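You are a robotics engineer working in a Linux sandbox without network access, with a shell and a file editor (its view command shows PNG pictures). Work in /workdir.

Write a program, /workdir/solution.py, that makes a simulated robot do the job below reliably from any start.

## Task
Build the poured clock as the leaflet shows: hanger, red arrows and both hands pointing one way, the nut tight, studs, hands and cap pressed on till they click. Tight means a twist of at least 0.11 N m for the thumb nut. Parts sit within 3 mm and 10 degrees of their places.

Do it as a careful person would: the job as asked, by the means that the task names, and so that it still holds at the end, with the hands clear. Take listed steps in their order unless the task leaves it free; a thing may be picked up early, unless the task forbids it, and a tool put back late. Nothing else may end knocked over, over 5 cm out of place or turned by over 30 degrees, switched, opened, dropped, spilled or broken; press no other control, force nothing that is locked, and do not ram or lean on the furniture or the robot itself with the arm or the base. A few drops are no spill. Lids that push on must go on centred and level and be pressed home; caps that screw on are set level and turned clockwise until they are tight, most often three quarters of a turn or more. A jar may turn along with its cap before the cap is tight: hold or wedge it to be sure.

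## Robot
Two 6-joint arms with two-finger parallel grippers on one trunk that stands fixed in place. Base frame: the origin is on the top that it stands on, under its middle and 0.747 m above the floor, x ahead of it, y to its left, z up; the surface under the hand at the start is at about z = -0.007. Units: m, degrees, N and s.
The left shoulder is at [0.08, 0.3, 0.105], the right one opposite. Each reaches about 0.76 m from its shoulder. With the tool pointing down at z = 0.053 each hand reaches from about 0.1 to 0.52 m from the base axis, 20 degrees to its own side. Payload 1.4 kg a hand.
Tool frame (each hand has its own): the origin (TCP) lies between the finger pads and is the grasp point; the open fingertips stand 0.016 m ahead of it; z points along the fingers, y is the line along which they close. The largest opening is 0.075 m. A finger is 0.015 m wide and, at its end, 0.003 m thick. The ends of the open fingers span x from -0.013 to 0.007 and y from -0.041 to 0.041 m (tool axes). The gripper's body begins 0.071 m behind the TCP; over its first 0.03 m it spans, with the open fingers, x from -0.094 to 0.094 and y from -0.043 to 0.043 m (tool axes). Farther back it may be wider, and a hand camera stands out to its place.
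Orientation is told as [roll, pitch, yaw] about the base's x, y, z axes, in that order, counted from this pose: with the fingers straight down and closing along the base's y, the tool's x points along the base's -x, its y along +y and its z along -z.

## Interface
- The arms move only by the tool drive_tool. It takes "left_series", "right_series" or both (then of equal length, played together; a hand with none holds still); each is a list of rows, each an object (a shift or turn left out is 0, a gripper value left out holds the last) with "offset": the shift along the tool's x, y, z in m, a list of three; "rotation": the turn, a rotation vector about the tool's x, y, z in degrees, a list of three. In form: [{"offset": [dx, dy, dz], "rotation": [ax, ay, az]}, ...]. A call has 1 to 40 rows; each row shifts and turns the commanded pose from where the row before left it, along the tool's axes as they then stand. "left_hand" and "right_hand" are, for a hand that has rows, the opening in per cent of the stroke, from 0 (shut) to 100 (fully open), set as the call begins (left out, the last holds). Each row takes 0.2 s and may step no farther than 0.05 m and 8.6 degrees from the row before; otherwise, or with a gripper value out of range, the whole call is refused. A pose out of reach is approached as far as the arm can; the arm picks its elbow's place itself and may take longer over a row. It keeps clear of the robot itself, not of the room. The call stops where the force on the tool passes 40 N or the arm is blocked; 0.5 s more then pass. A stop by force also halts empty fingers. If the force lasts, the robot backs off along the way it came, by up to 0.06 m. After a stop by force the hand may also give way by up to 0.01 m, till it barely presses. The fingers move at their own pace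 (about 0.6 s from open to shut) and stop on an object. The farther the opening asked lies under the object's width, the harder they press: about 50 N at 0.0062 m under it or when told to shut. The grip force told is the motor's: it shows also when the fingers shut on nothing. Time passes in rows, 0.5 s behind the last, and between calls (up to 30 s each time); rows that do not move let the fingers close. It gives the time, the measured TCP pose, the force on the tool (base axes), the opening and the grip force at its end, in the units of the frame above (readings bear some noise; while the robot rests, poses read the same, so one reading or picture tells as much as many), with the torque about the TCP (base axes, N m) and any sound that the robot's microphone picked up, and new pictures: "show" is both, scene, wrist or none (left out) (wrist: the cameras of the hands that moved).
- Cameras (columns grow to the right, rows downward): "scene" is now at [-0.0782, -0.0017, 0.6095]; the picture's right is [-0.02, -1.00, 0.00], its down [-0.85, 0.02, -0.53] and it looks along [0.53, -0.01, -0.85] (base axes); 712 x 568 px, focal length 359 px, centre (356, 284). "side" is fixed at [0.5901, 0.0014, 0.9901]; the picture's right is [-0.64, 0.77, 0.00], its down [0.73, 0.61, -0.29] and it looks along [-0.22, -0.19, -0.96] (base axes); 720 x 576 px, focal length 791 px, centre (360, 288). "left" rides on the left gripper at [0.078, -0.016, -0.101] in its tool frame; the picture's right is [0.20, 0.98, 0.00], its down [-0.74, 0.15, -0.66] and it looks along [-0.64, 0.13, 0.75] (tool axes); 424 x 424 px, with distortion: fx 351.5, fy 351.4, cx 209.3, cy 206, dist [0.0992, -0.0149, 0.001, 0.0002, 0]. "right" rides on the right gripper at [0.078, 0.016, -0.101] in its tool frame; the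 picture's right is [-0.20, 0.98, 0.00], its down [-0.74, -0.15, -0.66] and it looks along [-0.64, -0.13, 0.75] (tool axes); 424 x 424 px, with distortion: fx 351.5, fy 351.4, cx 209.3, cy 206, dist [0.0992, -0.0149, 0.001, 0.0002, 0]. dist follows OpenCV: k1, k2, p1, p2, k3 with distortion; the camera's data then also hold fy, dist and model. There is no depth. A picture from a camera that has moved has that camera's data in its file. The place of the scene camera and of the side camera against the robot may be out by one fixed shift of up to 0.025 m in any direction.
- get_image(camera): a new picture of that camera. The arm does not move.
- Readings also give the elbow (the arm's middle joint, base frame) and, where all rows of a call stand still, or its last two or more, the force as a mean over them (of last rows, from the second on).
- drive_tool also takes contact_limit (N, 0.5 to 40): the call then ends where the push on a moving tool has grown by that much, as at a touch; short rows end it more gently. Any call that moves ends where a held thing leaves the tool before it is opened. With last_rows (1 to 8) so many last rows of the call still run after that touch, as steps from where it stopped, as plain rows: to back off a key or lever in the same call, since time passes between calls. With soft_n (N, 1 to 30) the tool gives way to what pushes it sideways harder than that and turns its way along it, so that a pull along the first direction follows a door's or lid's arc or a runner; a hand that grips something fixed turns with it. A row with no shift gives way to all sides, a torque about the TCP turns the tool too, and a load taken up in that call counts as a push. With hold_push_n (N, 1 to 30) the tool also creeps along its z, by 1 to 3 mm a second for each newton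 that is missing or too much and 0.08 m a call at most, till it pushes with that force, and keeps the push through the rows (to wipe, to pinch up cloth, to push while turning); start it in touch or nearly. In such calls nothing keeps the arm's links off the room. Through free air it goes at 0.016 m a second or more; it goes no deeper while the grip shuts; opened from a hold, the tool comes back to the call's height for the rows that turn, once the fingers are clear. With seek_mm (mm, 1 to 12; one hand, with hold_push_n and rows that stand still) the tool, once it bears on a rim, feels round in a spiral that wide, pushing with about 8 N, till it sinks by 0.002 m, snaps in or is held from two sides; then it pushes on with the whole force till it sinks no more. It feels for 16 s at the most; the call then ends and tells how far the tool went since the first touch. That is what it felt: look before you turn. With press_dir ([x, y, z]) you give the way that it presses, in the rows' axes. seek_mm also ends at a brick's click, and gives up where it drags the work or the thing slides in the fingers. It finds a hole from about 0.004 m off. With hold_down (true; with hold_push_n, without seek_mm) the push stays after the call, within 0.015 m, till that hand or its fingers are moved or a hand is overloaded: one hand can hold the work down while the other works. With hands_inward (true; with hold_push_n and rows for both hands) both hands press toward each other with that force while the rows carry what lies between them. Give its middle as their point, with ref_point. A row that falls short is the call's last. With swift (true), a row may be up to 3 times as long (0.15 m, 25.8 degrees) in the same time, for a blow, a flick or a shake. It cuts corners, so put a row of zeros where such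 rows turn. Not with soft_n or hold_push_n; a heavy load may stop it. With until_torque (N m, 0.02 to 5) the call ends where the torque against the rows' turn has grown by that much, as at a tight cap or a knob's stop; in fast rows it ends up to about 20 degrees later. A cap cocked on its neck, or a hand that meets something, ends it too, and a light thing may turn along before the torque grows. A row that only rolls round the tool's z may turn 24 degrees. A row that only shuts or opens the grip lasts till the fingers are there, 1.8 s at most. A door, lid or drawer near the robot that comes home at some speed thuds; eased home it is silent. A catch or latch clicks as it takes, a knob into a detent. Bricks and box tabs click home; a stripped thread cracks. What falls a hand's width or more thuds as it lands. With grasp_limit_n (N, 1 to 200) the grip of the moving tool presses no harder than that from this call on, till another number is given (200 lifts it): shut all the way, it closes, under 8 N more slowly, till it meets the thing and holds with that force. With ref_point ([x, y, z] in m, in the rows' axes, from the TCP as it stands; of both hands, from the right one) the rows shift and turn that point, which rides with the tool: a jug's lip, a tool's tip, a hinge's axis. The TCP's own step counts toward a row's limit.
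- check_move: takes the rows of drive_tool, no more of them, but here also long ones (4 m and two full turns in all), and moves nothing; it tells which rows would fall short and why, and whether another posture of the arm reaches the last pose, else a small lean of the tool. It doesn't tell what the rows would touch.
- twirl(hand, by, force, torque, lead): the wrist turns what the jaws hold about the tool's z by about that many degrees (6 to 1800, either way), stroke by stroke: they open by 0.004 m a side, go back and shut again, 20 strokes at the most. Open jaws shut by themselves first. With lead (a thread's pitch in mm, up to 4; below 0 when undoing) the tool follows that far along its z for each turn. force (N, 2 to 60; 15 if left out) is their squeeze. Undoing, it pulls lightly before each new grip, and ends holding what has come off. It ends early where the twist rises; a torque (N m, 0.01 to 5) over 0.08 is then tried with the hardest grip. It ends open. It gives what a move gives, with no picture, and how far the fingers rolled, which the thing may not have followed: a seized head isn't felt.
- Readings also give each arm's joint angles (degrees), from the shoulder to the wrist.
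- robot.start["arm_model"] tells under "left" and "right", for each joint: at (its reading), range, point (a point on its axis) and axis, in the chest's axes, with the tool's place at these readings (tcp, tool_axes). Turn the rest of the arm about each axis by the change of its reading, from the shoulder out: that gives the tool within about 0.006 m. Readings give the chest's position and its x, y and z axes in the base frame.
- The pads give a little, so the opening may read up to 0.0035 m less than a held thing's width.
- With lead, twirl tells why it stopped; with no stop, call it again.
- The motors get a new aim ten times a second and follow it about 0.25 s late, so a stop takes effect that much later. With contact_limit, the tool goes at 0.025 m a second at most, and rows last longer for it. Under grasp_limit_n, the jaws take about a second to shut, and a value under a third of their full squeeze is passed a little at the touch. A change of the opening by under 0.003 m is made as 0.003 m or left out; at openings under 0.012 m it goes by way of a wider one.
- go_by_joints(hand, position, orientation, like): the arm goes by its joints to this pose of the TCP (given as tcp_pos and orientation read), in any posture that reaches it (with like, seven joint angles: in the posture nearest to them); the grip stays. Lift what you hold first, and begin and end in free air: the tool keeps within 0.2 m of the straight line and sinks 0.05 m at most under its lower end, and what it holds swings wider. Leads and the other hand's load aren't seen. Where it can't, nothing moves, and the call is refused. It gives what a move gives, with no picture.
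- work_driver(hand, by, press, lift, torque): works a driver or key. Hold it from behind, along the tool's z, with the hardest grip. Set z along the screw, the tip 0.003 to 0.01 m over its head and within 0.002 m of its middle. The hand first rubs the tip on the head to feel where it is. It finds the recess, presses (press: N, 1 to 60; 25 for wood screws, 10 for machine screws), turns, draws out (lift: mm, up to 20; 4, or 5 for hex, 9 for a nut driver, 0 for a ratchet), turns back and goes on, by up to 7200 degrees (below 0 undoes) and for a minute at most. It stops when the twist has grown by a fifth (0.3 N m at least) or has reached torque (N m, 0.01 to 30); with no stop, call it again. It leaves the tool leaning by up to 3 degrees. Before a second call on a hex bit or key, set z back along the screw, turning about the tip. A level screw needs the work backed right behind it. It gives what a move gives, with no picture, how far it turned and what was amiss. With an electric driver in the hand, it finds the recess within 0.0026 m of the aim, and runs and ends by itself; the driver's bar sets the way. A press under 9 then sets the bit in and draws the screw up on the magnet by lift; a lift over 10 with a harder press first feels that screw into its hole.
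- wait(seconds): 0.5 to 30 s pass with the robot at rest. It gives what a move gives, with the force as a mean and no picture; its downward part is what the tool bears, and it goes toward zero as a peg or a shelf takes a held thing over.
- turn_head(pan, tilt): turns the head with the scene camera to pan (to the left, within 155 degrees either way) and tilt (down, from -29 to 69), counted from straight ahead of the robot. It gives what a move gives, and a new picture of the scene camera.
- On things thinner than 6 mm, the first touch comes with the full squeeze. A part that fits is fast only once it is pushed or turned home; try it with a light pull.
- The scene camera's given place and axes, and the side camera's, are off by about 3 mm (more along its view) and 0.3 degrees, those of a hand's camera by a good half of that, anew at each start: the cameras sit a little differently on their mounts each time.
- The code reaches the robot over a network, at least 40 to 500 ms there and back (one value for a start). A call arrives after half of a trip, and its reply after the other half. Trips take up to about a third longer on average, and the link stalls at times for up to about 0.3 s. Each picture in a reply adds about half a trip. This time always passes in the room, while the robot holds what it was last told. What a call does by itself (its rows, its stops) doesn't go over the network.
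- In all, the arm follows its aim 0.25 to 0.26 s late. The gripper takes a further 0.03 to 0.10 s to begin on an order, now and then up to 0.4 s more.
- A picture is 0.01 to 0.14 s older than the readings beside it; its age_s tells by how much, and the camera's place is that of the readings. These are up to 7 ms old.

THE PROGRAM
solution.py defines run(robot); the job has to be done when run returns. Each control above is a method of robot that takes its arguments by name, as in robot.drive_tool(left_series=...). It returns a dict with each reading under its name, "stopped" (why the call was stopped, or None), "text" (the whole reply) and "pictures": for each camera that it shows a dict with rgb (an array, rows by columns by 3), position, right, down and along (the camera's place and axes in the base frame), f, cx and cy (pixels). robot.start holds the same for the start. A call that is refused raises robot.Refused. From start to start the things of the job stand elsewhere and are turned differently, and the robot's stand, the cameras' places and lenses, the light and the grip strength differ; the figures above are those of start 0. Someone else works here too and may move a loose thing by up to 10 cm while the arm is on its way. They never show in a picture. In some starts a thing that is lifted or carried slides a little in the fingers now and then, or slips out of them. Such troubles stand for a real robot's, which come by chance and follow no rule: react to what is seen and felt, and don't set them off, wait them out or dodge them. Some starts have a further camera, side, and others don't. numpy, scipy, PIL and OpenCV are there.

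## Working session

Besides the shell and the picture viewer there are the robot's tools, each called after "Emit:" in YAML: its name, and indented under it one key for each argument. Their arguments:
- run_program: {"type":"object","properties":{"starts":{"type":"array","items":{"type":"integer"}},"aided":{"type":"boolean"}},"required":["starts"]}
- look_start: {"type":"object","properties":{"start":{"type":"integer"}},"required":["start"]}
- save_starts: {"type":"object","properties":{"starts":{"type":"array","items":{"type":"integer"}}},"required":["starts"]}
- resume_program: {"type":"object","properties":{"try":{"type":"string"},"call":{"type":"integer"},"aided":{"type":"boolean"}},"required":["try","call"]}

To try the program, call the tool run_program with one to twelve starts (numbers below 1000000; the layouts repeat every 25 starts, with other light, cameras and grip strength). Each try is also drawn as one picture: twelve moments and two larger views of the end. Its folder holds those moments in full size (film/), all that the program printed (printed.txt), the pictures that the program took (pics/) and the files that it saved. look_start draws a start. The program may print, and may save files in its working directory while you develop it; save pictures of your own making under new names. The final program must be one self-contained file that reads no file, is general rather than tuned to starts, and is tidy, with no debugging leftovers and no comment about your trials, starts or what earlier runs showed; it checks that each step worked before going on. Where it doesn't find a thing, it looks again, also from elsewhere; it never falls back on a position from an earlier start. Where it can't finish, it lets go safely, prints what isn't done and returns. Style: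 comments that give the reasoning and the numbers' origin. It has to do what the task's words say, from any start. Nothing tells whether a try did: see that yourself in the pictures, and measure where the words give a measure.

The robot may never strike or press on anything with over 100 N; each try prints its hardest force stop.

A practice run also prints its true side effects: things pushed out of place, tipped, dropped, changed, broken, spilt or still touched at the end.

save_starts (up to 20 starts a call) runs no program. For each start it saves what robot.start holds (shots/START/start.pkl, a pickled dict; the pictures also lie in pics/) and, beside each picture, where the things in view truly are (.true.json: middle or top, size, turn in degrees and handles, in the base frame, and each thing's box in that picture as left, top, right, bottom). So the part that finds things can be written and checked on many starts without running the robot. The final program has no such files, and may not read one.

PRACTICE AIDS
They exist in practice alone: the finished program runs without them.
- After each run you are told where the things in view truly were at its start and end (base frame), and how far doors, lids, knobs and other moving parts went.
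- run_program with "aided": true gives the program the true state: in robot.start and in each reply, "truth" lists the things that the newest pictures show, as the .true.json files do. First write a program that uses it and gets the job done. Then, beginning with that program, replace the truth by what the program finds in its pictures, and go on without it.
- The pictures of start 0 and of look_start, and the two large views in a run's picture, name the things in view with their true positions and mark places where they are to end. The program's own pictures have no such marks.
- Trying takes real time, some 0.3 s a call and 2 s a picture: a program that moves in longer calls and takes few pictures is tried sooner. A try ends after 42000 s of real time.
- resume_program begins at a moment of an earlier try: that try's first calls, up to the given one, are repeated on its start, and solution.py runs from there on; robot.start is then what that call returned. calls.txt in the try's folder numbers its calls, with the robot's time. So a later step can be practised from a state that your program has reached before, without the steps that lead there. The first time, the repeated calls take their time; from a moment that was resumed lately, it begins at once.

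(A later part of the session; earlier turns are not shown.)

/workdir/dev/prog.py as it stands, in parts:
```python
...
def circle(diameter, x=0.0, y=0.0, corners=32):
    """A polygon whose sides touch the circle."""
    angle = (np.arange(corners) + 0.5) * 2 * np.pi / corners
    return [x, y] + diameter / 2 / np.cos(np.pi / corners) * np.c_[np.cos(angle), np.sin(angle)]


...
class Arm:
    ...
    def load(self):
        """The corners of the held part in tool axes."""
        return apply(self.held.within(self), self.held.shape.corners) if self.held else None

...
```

```bash
cd /workdir; cat src/h_search.py
```

```text
# ------------------------------------------------------------------ finding the kit

BIG = ("holder", "board", "dial", "movement")       # the head camera can make these out
PANS = (0, 40, -40)                                 # together these views take in the table


class Finder(Mover):
    def __init__(self, robot):
        super().__init__(robot)
        self.kit = {name: self.new(name) for name in SHAPES if name != "stud"}
        self.studs = [self.new("stud") for _ in range(4)]
        for name, (x, y, angle) in ON_BOARD.items():
            self.kit[name].put(self.kit["board"], shift(x, y, 18) @ turn(Z, angle),
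                               doubt(0.6, 0.15, 0.3, 1))
        self.specks = []                # places where a small part may be: odds against, name, point
        self.tried = []                 # and the places that have been looked at for nothing
        self.failed = []                # arms and tool poses with which taking the part went wrong
        self.done = []                  # the parts that are in their places
        self.pulled = False             # the board has been pulled nearer
        self.unsure = False             # something went wrong, so things may have moved

    def calibrate_camera(self, arm):
        """The fingers' outline tells how the camera sits on the gripper."""
        picture = self.picture(arm)
        fingers = Thing(self.belief, "fingers", finger_outline(arm.opening))
        fingers.put(arm, np.eye(4), doubt(0.05, 0.05))
        log_picture(self, picture)  #dev
        picture.clear[:] = 1
        return self.fit(picture, fingers)

    def head_picture(self, pan, tilt=52):
        self.head.loosen(doubt(0, 0, 0.05, 0.03))
        return self.picture(None, self.robot.turn_head(pan=pan, tilt=tilt)["pictures"]["scene"])

    def look(self, arm):
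        """A hand's camera sees the dial that it holds edge on, so the head looks too."""
        seen = set()
        if arm.held is self.kit["dial"]:
            x, y, _ = arm.held.middle
            pan, tilt = np.arctan2([y, 570], [x + 80, np.hypot(x + 80, y)]) / DEG
            seen = self.observe(self.head_picture(5 * round(pan / 5), min(5 * round(tilt / 5), 65)), BIG[:3])
        return seen | super().look(arm)

    def survey(self):
        """Finds everything. Both hands look at the big things, which calibrates the arms."""
        for arm in self.arms:
            self.calibrate_camera(arm)
            arm.drive(self.route(arm, PARKED, STROKE)[0], 24)
            self.calibrate_camera(arm)
        pictures = [self.head_picture(pan) for pan in PANS]
        self.note_top(pictures)
        big, sure = [self.kit[name] for name in BIG], set()
        for picture, thing in itertools.product(pictures, big + [self.kit["leaflet"]]):
            if not thing.parent:
                self.find(picture, thing)
        self.note_top(pictures)         # the leaflet tells where the walls are
        for arm, (thing, roll) in itertools.product(self.arms, zip(big, (0, 50, -50, 0))):
            if thing.parent and (norm(thing.pose[:2, 3] - arm.axis) < 620 or thing is big[0]):
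                seen = self.view(thing.pose[:3, 3], 270, roll=roll, arms=[arm])
                sure |= {other for other in big if other in seen and self.read_arrow(self.last, other)}
        for thing in big:
            if thing not in sure:
                self.locate(thing)
        self.note_top(pictures)         # the head camera's shift is known by now
        self.note_puck()
        for picture, knob in itertools.product(pictures, (self.studs[0], self.kit["cap"])):
            self.note_specks(picture, knob)
        log("specks", [(round(a, 1), b, c.round()) for a, b, c in self.specks])  #dev
        for knob in self.studs + [self.kit["cap"]]:
            with contextlib.suppress(Trouble):      # it is looked for again when it is needed
                self.locate(knob)
        log_truth(*big)  #dev

    def note_puck(self):
        """The dial lies on a puck, which it hides."""
        self.kit["puck"].put(self.kit["dial"], shift(z=-35), doubt(2))
        self.kit["puck"].hand_over(self.table)

    def confirm(self, thing, arm=None):
        """Whether a close view, first from where that arm is, shows the thing in its place.
        The last two are from its sides, since the shaft can hide an arrow or a blade."""
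        if arm and thing in self.look(arm) and self.read_arrow(self.last, thing):
            return True
        for slant, across in ((35, (0, 0, 0)), (55, (0, 0, 0)), *zip((20, 40), thing.pose[:3, :2].T)):
            seen = self.view(thing.middle, 270 if thing.name in BIG else 175, slant, across=across)
            if thing in seen and self.read_arrow(self.last, thing):
                return True
        return False

    def lookouts(self, near):
        """Pictures from ever farther afield: round a point, by the head, all over the table."""
        views = [(near, distance, 30) for distance in (230, 400) if near is not None] + [None]
        views += [(thing.middle * (1 + 60 / norm(thing.middle)), 250, 20)       # hidden from the head
                  for thing in self.placed() if thing.name in BIG and thing.root is thing]
        for reach, angles in ((150, (-90, -45, 0, 45, 90)), (480, (-45, 0, 45, 90))):
            views += [([*arm.axis + reach * turn(Z, arm.side * angle * DEG)[:2, X], 0], 400, 30, 0, [arm])
                      for arm in self.arms for angle in angles]
        for view in views:
            if view is None:
                for arm in self.arms:
                    self.park(arm)
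                yield from map(self.head_picture, PANS)
            elif self.on_top(view[0]):
                self.view(*view)
                if self.last:
                    yield self.last

    def locate(self, thing):
        """Makes sure of where a thing is: someone may have moved it, or it may have fallen."""
        if thing.root is not thing:
            self.locate(thing.root)
        may_topple = thing.name in KNOBS and thing.root is not self.kit["holder"]
        self.sought = thing
        in_place, self.sought = thing.parent and not may_topple and self.confirm(thing), None
        if in_place:
            return
        near, thing.parent = thing.middle if thing.parent else None, None
        if near is not None:
            self.specks, self.tried = [(0, thing.name, near)] * may_topple, []
        if self.try_specks(thing):
            return
        for picture in self.lookouts(near):
            if thing.name not in BIG:
                self.note_specks(picture, thing)
                if self.try_specks(thing):
                    return
            elif self.find(picture, thing) and self.confirm(thing):
                if thing.name == "dial":
                    self.note_puck()
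                log_truth(thing)  #dev
                return
            thing.parent = None
        raise Trouble(f"the {thing.name} is nowhere to be seen")

    def find_specks(self, picture, thing):
        """Patches of a small part's colour and size that nothing known accounts for: the odds
        against each, and its place."""
        relief, view, placed = self.relief(), inv(picture.camera.pose), self.placed()
        known = np.concatenate([apply(pose, other.shape.spots[
            (other.shape.spots[:, 3] == thing.shape.spots[0, 3]) & (other.shape.spots[:, 4] > 0), :3])
            for other, pose in placed.items()])
        known = picture.project(apply(view, known))
        robot = self.robot_shape()
        for hull in self.arm_hulls(self.arms[0])[:3] + self.arm_hulls(self.arms[1])[:3]:
            robot.solid(hull)
        blockers = [(robot, np.eye(4))] + [(other.shape, pose) for other, pose in placed.items()
                                           if other.name == "leaflet"]
        for pixel, area in zip(*picture.patches(thing)):
            ray = picture.on_level(np.tile(pixel, (23, 1)), self.table.pose[Z, 3] + np.c_[52:6:-2])
            # It may lie on anything that the ray passes closely over, or on the table behind.
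            ground = relief.height(ray, 0)
            likely = np.diff(ray[:, Z] - 9.1 < ground, prepend=0) > 0
            likely[-1] = ground[-1] < self.table.pose[Z, 3] + 1
            for point in ray[likely]:
                scale = picture.focal[0] / apply(view, point[None])[0, Z]
                size = area / scale ** 2 / ConvexHull(thing.shape.corners[:, :2]).volume / 1.27
                if (0.08 < size < 3.5 and self.on_top(point)
                        and (norm(known - pixel, axis=1) > 6 * scale + 3).all()
                        and not hidden(point[None], picture.camera.pose[:3, 3], blockers)):
                    yield abs(np.log(size)) + min((point - ray[-1])[Z] / 16, 1), point

    def note_specks(self, picture, thing):
        for odds, point in self.find_specks(picture, thing):
            odds += 1.5 * sum(norm(point - place) < 14 for place in self.tried)
            if odds < 3.3:
                self.specks.append((odds, thing.name, point))

    def speck_near(self, thing, point, within):
        """The place of a patch like the thing in the newest picture, if one is near the point."""
        specks = [(odds + norm(place - point) / 10, *place)
                  for odds, place in (self.find_specks(self.last, thing) if self.last else [])
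                  if norm(place - point) < within and odds < 2]
        return specks and min(specks)[1:]

    def try_specks(self, thing):
        """Looks at the likeliest places. A drop of paint can pass for a knob from one side,
        and a knob on its side for an upright one, so a look from elsewhere decides."""
        for _ in range(10):
            specks = [speck for speck in self.specks if speck[1] == thing.name]
            if not specks:
                break
            point = min(specks, key=lambda speck: speck[0])[2]
            self.specks = [speck for speck in self.specks
                           if speck[1] != thing.name or norm(speck[2] - point) > 14]
            self.view(point, 170, 25)
            if place := self.speck_near(thing, point, 25):
                favours = self.identify(thing, np.array(place))
            if thing.parent:
                point, thing.parent = thing.middle, None
                for slant, roll in ((65, 60), (45, -60)):       # the first may show it in shadow
                    self.view(point, 140, slant, roll)
                    if self.last:
                        self.identify(thing, point, favours)
                    if thing.parent:
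                        log_truth(thing)  #dev
                        return True
                    if not self.speck_near(thing, point, 8):
                        break
            self.tried.append(point)
        return False

    def tell_ends(self, knob):
        """Only from its side can one see which way round a knob lies."""
        point, axis, parent = knob.middle, knob.pose[:3, Z], knob.parent
        local, knob.parent = knob.within(parent), None
        self.view(point, 150, 25, across=axis)
        if self.last:
            self.identify(knob, point)
        if not knob.parent:
            knob.put(parent, local, doubt(1.5, 0.15, 0.3, 10, local))
        log_truth(knob)  #dev

    def identify(self, thing, point, favours=0.0):
        """Places the thing if the newest picture shows it in line with the point, lying in any
        way. Gives how much worse than the best each of the ways fits."""
        pixel = self.last.project(apply(inv(self.last.camera.pose), point[None]))
        (parent, z), choices = self.support(point, thing), []
        for lying in resting_poses(thing):
            middle = apply(lying, thing.shape.middle[None])[0]
            place = upright(inv(parent.pose) @ shift(*self.last.on_level(pixel, z + middle[Z])[0, :2], z))
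            any_way = thing.name in ROUND and abs(lying[Z, Z]) > 0.5
            sigmas = doubt(np.ptp(thing.shape.corners[:, Y]) / 7, 0.15, 0.3, 0 if any_way else 15, lying)
            choices += [(parent, place @ turn(Z, angle * DEG) @ shift(*-middle[:2]) @ lying, sigmas)
                        for angle in range(0, 360, 360 if any_way else 30)]
        # Seen end on, a lying knob looks like one that stands, as most do.
        standing = np.r_[0.12, np.zeros(len(choices) - 2), 0.08] if thing.name in KNOBS else 0
        merits = self.try_poses(self.last, thing, choices, favours + standing)
        if merits.max() < (1.6 if thing.name in KNOBS else 1.05):
            thing.parent = None
        return np.maximum(merits - merits.max(), -0.3)

    def support(self, point, without):
        """What a small thing at this place lies on, and the height of that."""
        best = self.table, self.table.pose[Z, 3]
        for thing, pose in self.placed().items():
            if thing.name in BIG + ("puck",) and thing is not without and thing.rests_on(self.table):
                for planes, corners in thing.shape.solids:
                    top = corners[:, Z].max()
                    inside = planes @ [*apply(inv(pose), point[None])[0, :2], top - 1, 1]
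                    wide = np.ptp(corners[:, :2], axis=0).min() > 20
                    if wide and inside.max() < 0 and pose[Z, 3] + top > best[1]:
                        best = thing, pose[Z, 3] + top
        return best
```

```bash
cd /workdir/runs/080_start69; grep -n "cap\|^==\|TROUBLE\|specks" log.txt | cut -c1-260 | head -70; ls; cat printed.txt | tail -5 | cut -c1-300
```

```text
23:specks [(np.float64(2.4), 'stud', array([436., 619.,   4.])), (np.float64(1.9), 'stud', array([294., 282.,  46.])), (np.float64(2.3), 'cap', array([461., 261.,  44.])), (np.float64(1.7), 'stud', array([ 365., -181.,   12.])), (np.float64(0.5), 'stud', array
108:== surveyed call 147 real 209s cpu 23s
124:== held movement call 163 real 223s cpu 24s
140:== put movement call 175 real 239s cpu 26s
145:TROUBLE the hanger is not seen where it should be
146:== trouble call 177 real 244s cpu 27s
169:== held hanger call 195 real 272s cpu 30s
191:== put hanger call 210 real 306s cpu 31s
206:== held rubber washer call 226 real 322s cpu 33s
232:== put rubber washer call 244 real 360s cpu 35s
249:== held dial call 256 real 379s cpu 36s
268:== put dial call 275 real 402s cpu 37s
285:== held dial call 288 real 419s cpu 38s
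310:== put dial call 311 real 455s cpu 40s
326:== held steel washer call 325 real 467s cpu 42s
352:== put steel washer call 343 real 513s cpu 43s
366:== held thumb nut call 357 real 525s cpu 45s
391:== put thumb nut call 375 real 553s cpu 46s
556:== held stud call 497 real 1114s cpu 53s
577:== put stud call 513 real 1146s cpu 54s
594:== held stud call 529 real 1158s cpu 56s
619:== put stud call 548 real 1198s cpu 57s
637:== held stud call 562 real 1211s cpu 58s
668:== put stud call 583 real 1257s cpu 60s
682:== held stud call 592 real 1266s cpu 61s
704:== put stud call 608 real 1305s cpu 62s
718:== held hour hand call 617 real 1315s cpu 64s
746:== put hour hand call 635 real 1354s cpu 66s
760:== held minute hand call 644 real 1365s cpu 67s
787:== put minute hand call 662 real 1415s cpu 70s
835:TROUBLE the cap is nowhere to be seen
836:== trouble call 736 real 1491s cpu 77s
880:TROUBLE the cap is nowhere to be seen
881:== trouble call 802 real 1558s cpu 83s
925:TROUBLE the cap is nowhere to be seen
926:== trouble call 868 real 1625s cpu 89s
970:TROUBLE the cap is nowhere to be seen
971:== trouble call 934 real 1691s cpu 95s
calls.txt
ck
film
film.png
log.txt
moves.pkl
ov
pics
printed.txt
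solution.py
the cap is nowhere to be seen
the cap is nowhere to be seen
the cap is nowhere to be seen
Stopping: the cap could not be put in its place.
Not done: cap
```

```bash
cd /workdir; cat src/k_job.py; cat dev/hooks.py
```

```text
# ------------------------------------------------------------------ the job

class Job(Handler):
    def is_home(self, part):
        """Whether the part sits in its seat, within about half of what the task allows."""
        for seat in self.seats(part):
            error = inv(seat.local) @ part.within(seat.parent)
            if part.name == "thumb nut":            # anywhere on the thread
                error[Z, 3] = max(error[Z, 3], 0)
            if (norm(error[:3, 3]) < 2 and tilt_of(error) < 6 * DEG and part.parent is seat.parent
                    and (part.name in ROUND + ("dial",) or abs(yaw_of(error)) < 4 * DEG)):
                return True
        return False

    def pick_up(self, part, seats):
        """Takes the part. Gives the stations of its way, or None if it has to be taken anew."""
        if abs(part.pose[Z, Z]) < 0.5:
            self.tell_ends(part)
        stations, cost, arm, grip = self.plan(part, seats)
        awkward = cost == np.inf or part.name != "dial" and abs(grip[Z, Y]) > ASKEW
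        if awkward and part.parent is self.kit["board"] and not self.pulled and (pull := self.plan_pull(part)):
            self.pull_board(*pull)
            return self.pick_up(part, seats)
        far = all(norm(part.middle[:2] - each.axis) > FAR - 100 * awkward for each in self.arms)
        if part.name in KNOBS and (far or cost == np.inf) and (scoop := self.plan_scoop(part)):
            (arm, grip), awkward = scoop, True
        elif cost == np.inf:
            raise Trouble(f"no hand can take the {part.name}")
        self.failed.append((arm, part.pose @ grip))
        (self.take_dial if part.name == "dial" else self.take)(part, arm, grip)
        self.failed.clear()
        log_truth(part), checkpoint(self, "held " + part.name)  #dev
        return None if awkward else stations

    def carry(self, part, regrasp):
        """Brings the part to its seat, or one station nearer to it. With regrasp, a part that
        is in a hand already is set down first."""
        seats = self.seats(part)
        if isinstance(part.parent, Arm):
            stations = None if regrasp else seats
        else:
            stations = self.pick_up(part, seats)
        arm = part.parent
        station, local = self.choose_place(
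            arm, stations or self.plan(part, seats, detour=True)[0][len(seats):])
        if not station:
            station, local = self.choose_place(arm, self.plan(part, seats, detour=True)[0])
        self.put(arm, station, local)
        if station.is_seat and part.name in PRESSED and part not in self.done:
            self.press_again(part, station)
        log_truth(part), checkpoint(self, "put " + part.name)  #dev

    def press_again(self, part, seat):
        """The grip in which the part came was too slanted or too deep to press it home."""
        _, cost, arm, grip = self.plan(part, [seat])
        if cost < np.inf:
            self.grasp(part, arm, raised(grip, 0.7))
            arm.clicked = False
            self.press(arm)
        if part not in self.done:
            raise Trouble(f"the {part.name} did not click")
        self.let_go(arm, seat)

    def note_fall(self, arm):
        """A part that has left the fingers is first looked for right below them."""
        part, arm.held, movement = arm.held, None, self.kit["movement"]
        print(f"the {part.name} has left the fingers")
        pose, (parent, z) = upright(part.pose), self.support(part.pose[:3, 3], part)
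        if part.name not in ("movement", "stud") and norm((pose - movement.pose)[:2, 3]) < 4:
            parent, z = movement, movement.pose[Z, 3] + SEATS[part.name][0] + 2.5   # on the shaft
        pose[Z, 3] = z
        part.put(parent, inv(parent.pose) @ pose, doubt(6, 0.3 + 2 * (parent is movement), 0.5, 10))

    def withdraw(self):
        """Gets the hands out of whatever they were doing."""
        for arm in self.arms:
            if arm.held and not self.holds(arm, arm.held):
                self.note_fall(arm)
            if not self.is_parked(arm):
                with contextlib.suppress(Stopped):
                    if not arm.held:
                        arm.set_opening(arm.opening + 12)
                        if abs(arm.pose[Z, Y]) > 0.7 and norm(self.kit["dial"].middle - arm.pose[:3, 3]) < 100:
                            self.back_out(arm)
                    self.rise(arm, 35)
                    arm.resync()
                if joint_room(arm.aim) < 6 * DEG:       # near its end a joint can hold the arm fast
                    arm.drive([np.clip(arm.aim, RANGES[0] + 10 * DEG, RANGES[1] - 10 * DEG)] * 3)
                    arm.resync()

    def mount(self, part):
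        troubles = 0
        for _ in range(14):
            try:
                if self.unsure:
                    self.withdraw()
                    self.locate(self.kit["holder"])
                    if not isinstance(part.parent, Arm) and part not in self.done:
                        self.locate(part)
                    self.unsure = False
                if part in self.done:
                    return
                if part.name in PRESSED or not self.is_home(part):
                    self.carry(part, regrasp=troubles % 3 == 2)
                    continue
                if part.name == "dial":
                    self.align_dial(-2 * DEG)
                elif part.name == "thumb nut":
                    self.tighten()
                self.done.append(part)
            except FAULTS as trouble:
                print(trouble)
                if not isinstance(trouble, Trouble): log(traceback.format_exc())  #dev
                log("TROUBLE", trouble)  #dev
                self.unsure, troubles = True, troubles + 1
                checkpoint(self, "trouble")  #dev
                if troubles > 6:
                    break
                if troubles > DEV.patience: break  #dev
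        raise Trouble(f"the {part.name} could not be put in its place")

    def clear_hands(self):
        """Sets down what a hand still holds, and takes both hands out of the way."""
        for arm in self.arms:
            with contextlib.suppress(*FAULTS):
                self.withdraw()
                if part := arm.held:
                    self.put(arm, *self.choose_place(arm, self.rests(part, self.seats(part)[0])))
            with contextlib.suppress(*FAULTS):
                if arm.held:
                    self.withdraw()
                    self.lay_aside(arm)
            with contextlib.suppress(*FAULTS):
                self.park(arm)

    def build(self):
        parts = [thing for name in SEATS for thing in self.things if thing.name == name]
        try:
            if self.kit["holder"].parent: self.survey = int  #dev
            for _ in range(3):
                try:
                    self.survey()
                    break
                except FAULTS as trouble:
                    print(trouble)
                    log("TROUBLE", traceback.format_exc())  #dev
                    self.withdraw()
            else:
                raise Trouble("the kit was not found")
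            checkpoint(self, "surveyed")  #dev
            for part in parts:
                if part.name == DEV.until: break  #dev
                self.unsure |= not part.parent
                self.mount(part)
        except FAULTS as trouble:
            if not isinstance(trouble, Trouble): log(traceback.format_exc())  #dev
            print(f"Stopping: {trouble}.")
        self.clear_hands()
        left = [part.name for part in parts if part not in self.done]
        print("Not done: " + ", ".join(left) if left else "The clock is built.")


def run(robot):
    Job(robot).build()
# ---- dev hooks
import pickle,os,time,json,traceback,sys
np.set_printoptions(suppress=True,linewidth=200,precision=2)
cv2.setNumThreads(1)
class DEV: out=None;save=False;npic=0;last=None;ov=None;truth={};robot=None;line='';patience=3;F=12;until=None;t0=time.time()
def log(*a):
    flush_picture()
    if DEV.out: print(*a,file=DEV.out,flush=True)
def flush_picture():
    if DEV.line and DEV.out: print(f'   p{DEV.npic}:'+DEV.line,file=DEV.out,flush=True)
    if DEV.line and DEV.save and DEV.ov is not None: cv2.imwrite(f'ov/{DEV.npic:03d}.jpg',DEV.ov,[cv2.IMWRITE_JPEG_QUALITY,88])
    DEV.line=''
def log_picture(world,picture):
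    if picture is DEV.last: return
    flush_picture();DEV.last=picture;DEV.npic+=1;DEV.line=' '
    DEV.ov=cv2.resize(picture.rgb[...,::-1],None,fx=2,fy=2,interpolation=cv2.INTER_CUBIC)
    if DEV.save:
        os.makedirs('ov',exist_ok=True);arm=[a for a in world.arms if a.camera is picture.camera]
        pickle.dump((world,arm[0] if arm else None,DEV.robot.data[id(picture.rgb)]),open(f'ov/{DEV.npic:03d}.pkl','wb'))
def log_fit(picture,outline,share,colour,merit,mean,cov):
    t=outline.thing;d=t.belief.mean-mean;s=np.sqrt(np.diag(cov))+1e-9;m=np.sqrt(abs((d/s)@np.linalg.solve(cov/np.outer(s,s)+1e-9*np.eye(len(d)),d/s)))
    DEV.line+=f" {t.name[:4]}{'' if merit else '!'}({len(outline.edges)} {share:.2f} {colour:.1f} m{m:.1f})"
    if DEV.ov is not None and picture is DEV.last:
        for u in outline.trace(t.within(picture.camera))[0]:
            if abs(u).max()<2000: cv2.circle(DEV.ov,tuple(np.round(((u+.5)*2-.5)*16).astype(int)),13,(0,255,0) if merit else (255,0,255),-1,cv2.LINE_AA,4)
def extras(r): return {k:v for k,v in r.items() if not k.startswith(('left_','right_','chest','head','left j','right j')) and k not in('stopped','text','time','truth','pictures')}
def log_move(arm,n,options,r):
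    if DEV.save:
        with open('moves.pkl','ab') as f: pickle.dump(dict(n=DEV.robot.n,rows=n,side=arm.side,aim=arm.aim,slack=arm.slack,cmd=joints_for(arm.side,arm.command),q=arm.joints,F=r[arm.name+'_ft_force'],T=r[arm.name+'_wrist_torque'],trim=arm.trim,t=r['time'],stopped=r['stopped']),f)
    o={k:v for k,v in options.items() if k!='show'}
    log(f"  c{DEV.robot.n} {arm.name[0]} {n}r at",arm.pose[:3,3].round(1),'lag',(arm.command[:3,3]-arm.reading[:3,3]).round(1),'F',np.array(r[arm.name+'_ft_force']).round(0),f'op {arm.opening:.1f}',o or '',r['stopped'] or '',extras(r) or '')
class Proxy:
    def __init__(s,r): s.r=r;s.start=r.start;s.Refused=r.Refused;s.n=0;s.data={};s.note(r.start)
    def __reduce__(s): return (the_robot,())
    def note(s,r):
        for p in (r.get('pictures') or {}).values(): s.data[id(p['rgb'])]=p
        while len(s.data)>12: s.data.pop(next(iter(s.data)))
        if r.get('truth'): DEV.truth=r['truth']
    def __getattr__(s,k):
        f=getattr(s.r,k)
        def g(**a):
            s.n+=1;r=f(**a);s.note(r);return r
        return g
def the_robot(): return DEV.robot
def log_truth(*things):
    for t in things:
        c=[o for o in DEV.truth if o['name'].endswith(t.name)]
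        if c:
            p=apply(t.pose,(t.shape.corners.min(0)+t.shape.corners.max(0))[None]/2)[0];o=min(c,key=lambda o:norm(np.array(o['centre'])*1e3-p))
            log('   TRUE',t.name,np.array(o['centre'])*1e3,'z',np.array(o['foot_top_z'])*1e3,'yaw',o['yaw'],'tilt',o.get('tilt'),'| est',p.round(1),f'yaw {yaw_of(t.pose)/DEG:.1f} tilt {tilt_of(t.pose)/DEG:.1f}')
def checkpoint(job,tag):
    log(f'== {tag} call {DEV.robot.n} real {time.time()-DEV.t0:.0f}s cpu {time.process_time():.0f}s')
    os.makedirs('ck',exist_ok=True);pickle.dump((job,DEV.npic),open(f'ck/{DEV.robot.n}.pkl','wb'))
def upgrade(job):
    for t in job.things: t.shape=SHAPES[t.name]
    job.__dict__.setdefault('pulled',False);job.__dict__.setdefault('sought',None)
    for o in [job]+job.arms: o.robot=DEV.robot
    if not hasattr(job,'walls'): job.walls=Relief(-np.inf);job.walls.heights[:,job.beyond_walls]=2000
    return job
Relief.__getstate__=lambda s:np.packbits(s.heights>1000)
Relief.__setstate__=lambda s,b:setattr(s,'heights',np.float32(np.where(np.unpackbits(b).reshape(3,*Relief.SIZE),2000,-np.inf)))
def dev_run(robot):
    DEV.robot=Proxy(robot);DEV.out=open('log.txt','w');DEV.save=True;job=None
    if robot.start.get('time',1)>0.5:
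        import types;sys.modules['ck']=types.SimpleNamespace(NoRobot=type('N',(),{}))
        tr,n=open('/workdir/dev/resume.txt').read().split();DEV.robot.n=int(n);job,DEV.npic=pickle.load(open(f'/workdir/runs/{tr}/ck/{n}.pkl','rb'))
        upgrade(job)
    try: main(DEV.robot,job)
    except Exception: log(traceback.format_exc());print("CRASH",traceback.format_exc()[-100:])
    log('end',DEV.robot.n,'calls',DEV.npic,'pictures',f'real {time.time()-DEV.t0:.0f}s cpu {time.process_time():.0f}s')
def main(robot,job):
    (job or Job(robot)).build()
Job.__getstate__=lambda s:{**s.__dict__,'last':None}
Thing.__getstate__=lambda s:{**s.__dict__,'shape':None}
```

```bash
cd /workdir/runs/080_start69; sed -n 1,108p log.txt | cut -c1-230 | grep -v "^  c" | head -70; sed -n 23p log.txt | sed 's/np.float64//g; s/array//g'
```

```text
   p1:  fing(183 0.99 0.5 m1.3)
   p2:  fing(190 0.95 0.5 m0.5)
   p3:  fing(184 0.97 0.5 m2.2)
   p4:  fing(189 0.93 0.5 m0.9)
   p5:  hold(302 0.98 1.0 m1.0)=3.56 hold(302 0.69 0.7 m1.0)=2.47 hold!(293 0.54 0.6 m0.5) hold!(298 0.45 0.6 m1.1) boar(412 0.93 1.0 m1.1)=3.94 boar(414 0.78 1.0 m0.6)=2.62 boar!(422 0.34 0.7 m0.4) boar!(408 0.43 0.7 m0.5) dial(1
   p6:  hold(407 0.95 1.0 m1.4)
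   p7:  boar(449 0.95 0.9 m2.2) minu(104 0.98 1.0 m1.0) hour(92 0.99 0.9 m0.9) hang(66 0.91 0.4 m1.6) rubb(70 0.96 0.4 m0.3) thum(65 0.95 1.0 m0.2) stee(16 0.88 0.1 m0.5)
   p8:  dial(360 0.98 0.9 m0.8)
   p9:  boar(317 0.98 0.9 m0.9) move(173 0.96 0.9 m1.4) hold(138 0.89 0.9 m1.0) thum(36 0.94 0.3 m1.1) rubb(28 0.93 0.7 m0.3) stee(20 0.90 0.1 m0.3)
   p10:  hold(431 0.94 0.8 m1.0) dial(68 1.00 0.9 m1.7)
   p11:  boar(508 0.97 0.9 m1.2) thum(86 0.98 1.0 m0.6) minu(84 0.98 1.0 m0.6) hang(85 0.92 0.7 m1.4) stee(67 0.96 0.9 m1.3) hour(66 0.97 0.8 m0.8)
   p12:  move(180 0.96 0.7 m1.2) dial(145 0.97 0.9 m1.0) hold(112 0.86 0.8 m0.9)
specks [(np.float64(2.4), 'stud', array([436., 619.,   4.])), (np.float64(1.9), 'stud', array([294., 282.,  46.])), (np.float64(2.3), 'cap', array([461., 261.,  44.])), (np.float64(1.7), 'stud', array([ 365., -181.,   12.])), (np.
   p13:  hold(150 0.87 0.9 m1.5) move(51 1.00 0.3 m0.7) stud(36 1.00 0.8 m0.3)=2.77 stud!(40 0.50 0.7 m1.2) stud!(42 0.67 0.6 m1.2) stud!(42 0.62 0.6 m0.5) stud!(38 0.45 0.7 m1.5) stud!(44 0.48 0.7 m1.5) stud!(39 0.41 0.8 m1.3) st
   p14:  hold(204 0.82 0.8 m0.5) move!(43 0.60 0.8 m3.8) move!(41 0.59 0.8 m1.2) boar(37 0.89 0.8 m1.0) hang!(21 0.62 0.3 m1.5) stud(45 1.00 0.5 m0.6)=2.72 stud!(40 0.53 0.9 m1.4) stud!(39 0.54 1.0 m0.6) stud!(41 0.44 1.0 m2.5) st
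   TRUE stud [165. -20.   4.] z [-3. 10.] yaw 99.0 tilt 0 | est [165.5 -24.4   2.8] yaw 0.0 tilt 0.1
   p15:  hold(115 0.96 0.8 m1.0) boar(90 1.00 0.8 m1.9) rubb(77 0.88 0.8 m0.7) stud(37 0.95 0.9 m0.4)=2.71 stud!(39 0.54 0.8 m1.3) stud(44 0.70 0.8 m1.0)=2.30 stud!(40 0.68 0.6 m0.9) stud!(39 0.56 0.8 m0.8) stud!(42 0.48 0.7 m1.1)
   p16:  boar(271 0.94 0.6 m1.1) rubb(51 0.92 0.9 m0.5) hang(45 0.89 0.2 m0.7) minu(39 0.87 0.3 m1.1) minu(37 0.89 0.3 m0.3) hour(29 0.79 0.9 m0.7) stee(16 0.88 0.1 m0.2) stud(49 0.84 0.6 m0.6)=2.68 stud!(40 0.45 0.9 m1.3) stud!(4
   TRUE stud [ 173. -119.    4.] z [-3. 10.] yaw 9.0 tilt 0 | est [ 173.4 -122.7    2.4] yaw 0.0 tilt 0.0
   p17:  boar(366 0.96 0.9 m1.9) hang(125 0.94 0.6 m1.4) hour(92 0.98 0.0 m1.4) hour(90 1.00 0.0 m0.4) minu(79 0.99 0.9 m1.0) stud(37 0.97 0.9 m0.6)=2.79 stud(40 0.72 0.5 m1.8)=2.31 stud(40 0.80 0.4 m1.5)=2.35 stud!(42 0.48 0.5 m1
   p18:  boar(385 0.90 0.8 m1.8) hang(114 0.93 0.2 m1.7) minu(79 0.87 0.9 m0.4) hour(60 0.88 0.7 m0.7) rubb(37 1.00 0.9 m2.7) stee(30 0.93 0.1 m0.9) stud!(41 0.63 0.6 m0.5) stud!(37 0.46 0.7 m2.4) stud!(37 0.49 0.7 m4.0) stud!(41 
   p19:  hold(256 0.99 0.9 m1.2) boar(241 0.91 0.7 m2.6) hour(84 0.87 0.3 m1.5) hour(90 0.84 0.3 m0.6) hang(80 0.69 0.6 m1.2) hang(80 0.68 0.6 m2.2) rubb(54 0.89 0.9 m2.4) stee(44 0.95 0.9 m0.1) puck(27 0.93 0.5 m0.9) stud(38 1.00
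   TRUE stud [ 318. -171.   12.] z [ 5. 18.] yaw 156.0 tilt 0 | est [ 320.  -175.2   10.4] yaw -0.0 tilt 0.1
   p20:  boar(222 0.92 0.8 m1.0) hang(117 0.76 0.9 m1.7) hang(116 0.78 0.9 m1.1) hour(100 0.98 0.2 m0.9) minu(91 0.98 0.9 m0.8) stud(24 0.88 0.7 m1.3)
   p21:  dial(232 0.91 0.9 m0.9) hold(26 0.77 0.5 m1.0) stud!(37 0.00 0.4 m0.0) stud!(42 0.00 0.4 m0.0) stud!(41 0.00 0.3 m0.0) stud!(39 0.00 -0.0 m0.0) stud!(43 0.00 -0.0 m0.3) stud!(44 0.02 0.0 m1.0) stud!(40 0.15 0.1 m4.8) stud
   p22: 
   p23:  boar(19 0.84 0.7 m0.7) stud(39 1.00 0.9 m0.5)=2.79 stud(40 0.78 0.6 m0.8)=2.41 stud!(37 0.70 0.4 m1.8) stud!(41 0.44 0.8 m1.5) stud!(43 0.30 0.9 m0.8) stud!(43 0.30 0.5 m0.6) stud(39 0.79 1.0 m3.1)=2.46 stud(38 0.78 1.0 m
   p24:  minu(67 0.96 0.9 m1.5) hour(26 0.81 0.8 m1.7) hour(27 0.81 0.8 m1.0) boar(20 1.00 0.5 m0.5) stud(48 1.00 0.6 m1.5)=2.80 stud!(48 0.48 0.7 m1.4) stud!(46 0.41 0.8 m2.8) stud!(54 0.46 0.8 m3.4) stud!(44 0.48 0.8 m3.6) stud!
   TRUE stud [ 480. -233.    4.] z [-3. 10.] yaw -128.0 tilt 0 | est [ 482.1 -236.4    3. ] yaw 0.0 tilt 0.0
   p25:  dial(148 0.98 0.9 m1.2)
   p26:  hold(244 1.00 0.9 m0.7)
   p27:  boar(278 0.97 0.9 m1.1) hang(115 0.94 1.0 m0.7) minu(106 0.99 1.0 m0.7) hour(77 0.99 0.9 m0.7) stud(34 1.00 0.6 m0.1) stud(23 1.00 0.8 m0.7)
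   p28:  dial(204 0.99 0.9 m1.1)
   p29:  boar(405 0.95 0.9 m0.2) hold(350 0.87 1.0 m0.6) move(177 0.90 1.0 m0.5) hang(57 0.89 0.0 m0.8) minu(48 0.98 0.8 m0.2) rubb(33 1.00 0.6 m0.2) hour(34 0.97 0.8 m0.4) stud(24 1.00 0.8 m2.0) stee(18 0.94 0.1 m0.1) thum(17 0.9
   p30:  move(153 0.97 1.0 m0.5) hold(105 0.96 0.9 m0.5) boar(68 1.00 0.8 m0.7) stud(20 0.85 0.9 m0.3) stud(18 0.89 0.8 m0.7)
   p31:  hold(260 0.80 0.9 m1.0) hold(260 0.79 0.9 m0.5) dial(155 0.99 0.9 m2.0) move(35 0.97 0.8 m1.1)
   p32:  dial(321 0.99 0.9 m0.4)
   p33:  dial(50 0.98 0.3 m0.6)
   p34:  dial(64 1.00 0.5 m0.9)
   p35: 
  route crowding 5.0 rows 18.9
   p36:  stud(32 0.88 0.5 m0.8) stud(29 0.90 0.6 m1.2)
  route crowding 7.5 rows 16.6
   p37:  boar(404 0.98 0.9 m0.8) hang(63 0.86 1.0 m0.7) rubb(53 0.91 1.0 m0.6) stee(46 0.83 0.1 m0.2) stee(46 0.83 0.1 m0.1) hour(41 0.95 0.9 m0.5) stud(21 0.81 1.0 m0.6)
   p38:  boar(171 0.99 0.9 m0.5) stee(67 0.87 0.9 m1.0) thum(56 0.98 0.9 m0.6)
   p39:  hold(308 1.00 0.9 m0.6) boar(292 0.97 0.9 m1.5) hang(85 0.94 0.0 m1.2) minu(74 0.97 1.0 m0.4) hour(52 1.00 0.8 m0.2) stud(22 0.91 1.0 m0.4)
   p40: 
   p41: 
   p42: 
   p43: 
   p44:  hold(435 0.92 1.0 m0.6) dial(100 0.96 0.7 m0.3) hang(65 0.94 0.7 m1.1) boar(36 1.00 0.8 m0.7)
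   p45:  minu(37 0.97 0.9 m0.3) boar(26 0.92 0.7 m0.3) stud(22 1.00 0.9 m0.9)
   TRUE holder [317.  87.  13.] z [-3. 30.] yaw 91.0 tilt 0 | est [318.8  84.4  12.8] yaw 91.5 tilt 0.1
   TRUE board [ 322. -193.    9.] z [-3. 22.] yaw -80.0 tilt 0 | est [ 323.6 -196.2    8.9] yaw -80.3 tilt 0.1
   TRUE dial [280. 299.  34.] z [32. 37.] yaw -110.0 tilt 0 | est [280.5 297.1  34.3] yaw -109.7 tilt 0.0
   TRUE movement [119.  63.  25.] z [-3. 54.] yaw 37.0 tilt 0 | est [120.2  59.5  25. ] yaw 36.8 tilt 0.0
== surveyed call 147 real 209s cpu 23s
specks [((2.4), 'stud', ([436., 619.,   4.])), ((1.9), 'stud', ([294., 282.,  46.])), ((2.3), 'cap', ([461., 261.,  44.])), ((1.7), 'stud', ([ 365., -181.,   12.])), ((0.5), 'stud', ([ 320., -177.,   12.])), ((0.1), 'stud', ([ 173., -124.,    4.])), ((0.0), 'stud', ([166., -25.,   4.]))]
```

```bash
cd /workdir/runs/080_start69; ls pics | head -12; ls film; python - <<'X'
import cv2,glob,numpy as np
fs=sorted(glob.glob('pics/*scene.png'))
print(fs[:6])
ims=[cv2.imread(f) for f in fs[:4]]
cv2.imwrite('/workdir/v/a.png',np.vstack([np.hstack(ims[:2]),np.hstack(ims[2:4])]))
X
```

```text
000_left.json
000_left.png
000_right.json
000_right.png
000_scene.json
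000_scene.png
000_side.json
000_side.png
001_left.json
001_left.png
004_left.json
004_left.png
00_0s.png
01_67s.png
02_167s.png
03_333s.png
04_403s.png
05_566s.png
06_798s.png
07_1072s.png
08_1114s.png
09_1197s.png
10_1283s.png
11_1366s.png
['pics/000_scene.png', 'pics/010_scene.png', 'pics/011_scene.png', 'pics/012_scene.png', 'pics/079_scene.png', 'pics/080_scene.png']
```

View /workdir/v/a.png

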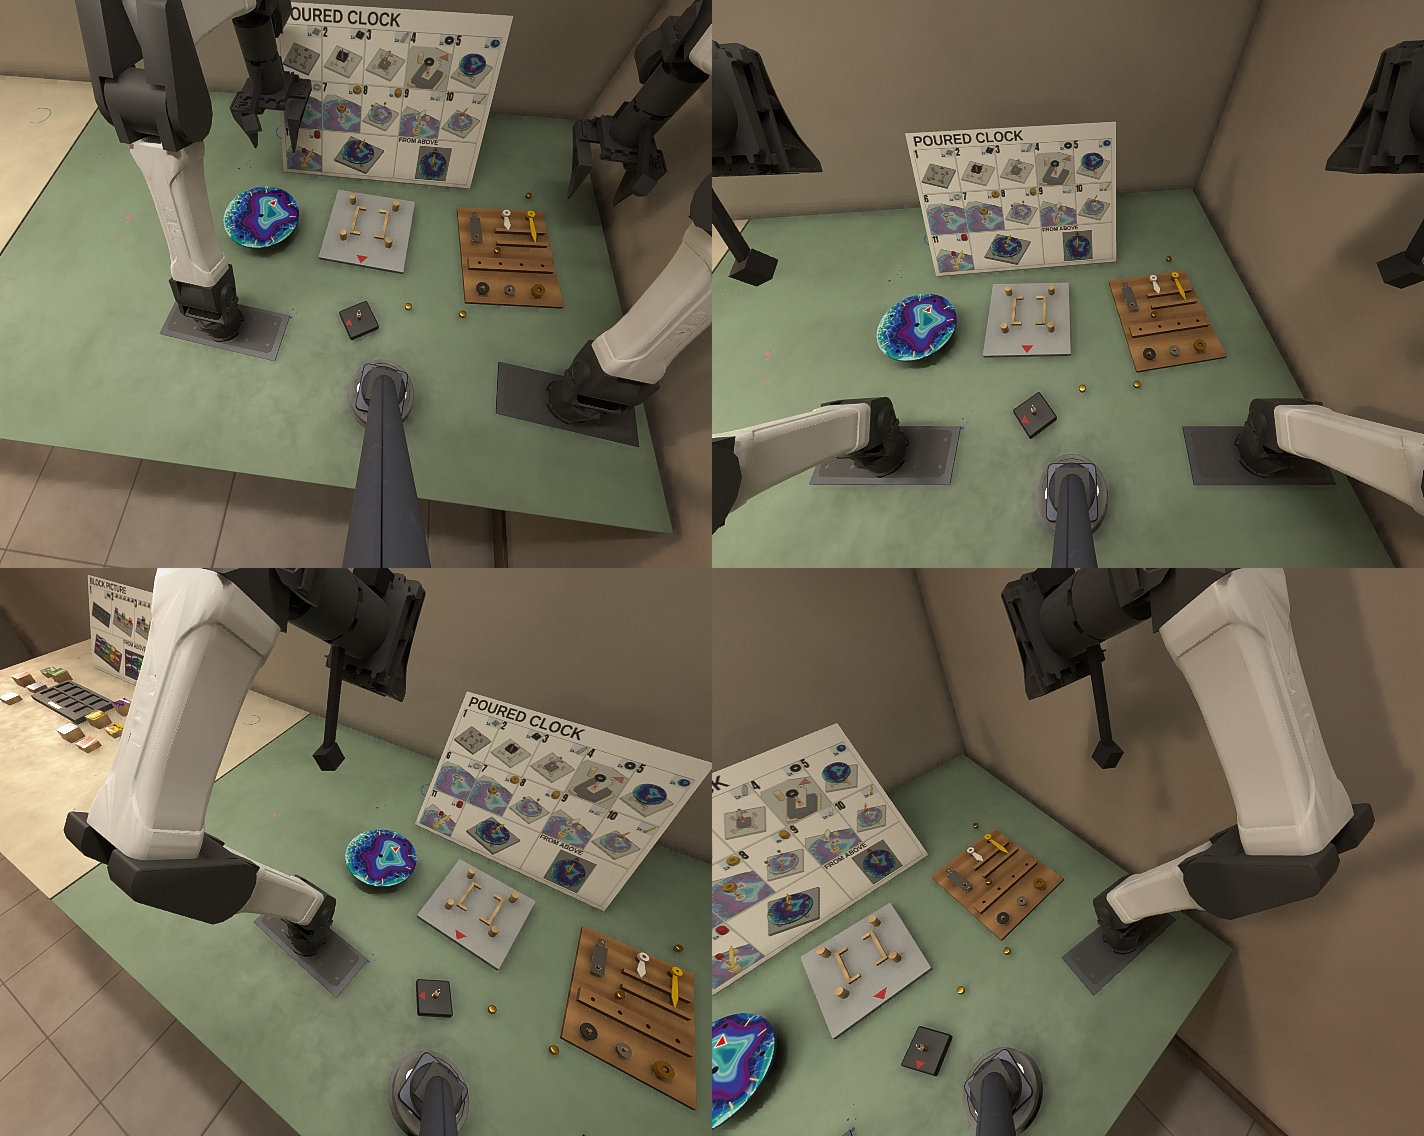

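```bash
cd /workdir/runs/080_start69; python - <<'X'
import cv2,glob,numpy as np,json
P=[np.array([.119,.356,.004]),np.array([.114,.298,.004])]
out=[]
for f in sorted(glob.glob('pics/*.json')):
    if f.endswith('true.json'): continue
    d=json.load(open(f))
    if 'position' not in d: continue
    for k,p in enumerate(P):
        v=p-np.array(d['position']);z=v@d['along']
        if z>0:
            u=d['cx']+d['f']*(v@d['right'])/z;w=d['cy']+d['f']*(v@d['down'])/z
            if 0<u<2*d['cx'] and 0<w<2*d['cy'] and 'scene' not in f: out.append((f,k,round(u),round(w),round(z*1000)))
print(len(out));print(out)
X
```

```text
26
[('pics/000_side.json', 0, 536, 517, 597), ('pics/000_side.json', 1, 522, 480, 654), ('pics/039_right.json', 0, 317, 274, 467), ('pics/039_right.json', 1, 307, 253, 425), ('pics/065_right.json', 0, 398, 328, 572), ('pics/065_right.json', 1, 410, 318, 524), ('pics/119_left.json', 1, 398, 23, 178), ('pics/123_left.json', 0, 373, 31, 189), ('pics/126_left.json', 0, 277, 29, 188), ('pics/129_left.json', 0, 212, 121, 167), ('pics/129_left.json', 1, 107, 77, 175), ('pics/139_right.json', 1, 67, 405, 479), ('pics/416_left.json', 0, 379, 391, 361), ('pics/416_left.json', 1, 406, 355, 332), ('pics/737_left.json', 1, 400, 22, 175), ('pics/740_left.json', 0, 367, 19, 190), ('pics/743_left.json', 0, 282, 30, 185), ('pics/812_left.json', 1, 400, 23, 177), ('pics/815_left.json', 0, 369, 20, 190), ('pics/818_left.json', 0, 280, 31, 186), ('pics/879_left.json', 1, 399, 21, 176), ('pics/882_left.json', 0, 369, 18, 190), ('pics/885_left.json', 0, 281, 30, 186), ('pics/946_left.json', 1, 400, 19, 175), ('pics/949_left.json', 0, 369, 19, 190), ('pics/952_left.json', 0, 281, 30, 187)]
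```

```bash
cd /workdir/runs/080_start69; python - <<'X'
import cv2,glob,numpy as np,json
L=[('000_side',536,517),('039_right',317,274),('119_left',398,23),('123_left',373,31),('126_left',277,29),('129_left',212,121),('139_right',67,405),('416_left',379,391),('737_left',400,22),('740_left',367,19),('743_left',282,30),('065_right',398,328)]
ims=[]
for n,u,v in L:
    im=cv2.imread(f'pics/{n}.png');cv2.circle(im,(u,v),25,(0,255,255),1);cv2.putText(im,n,(5,410),0,.6,(0,255,255),1);ims.append(cv2.resize(im,(424,424)))
cv2.imwrite('/workdir/v/a.png',np.vstack([np.hstack(ims[i:i+4]) for i in (0,4,8)]))
X
```

```text
(no output)
```

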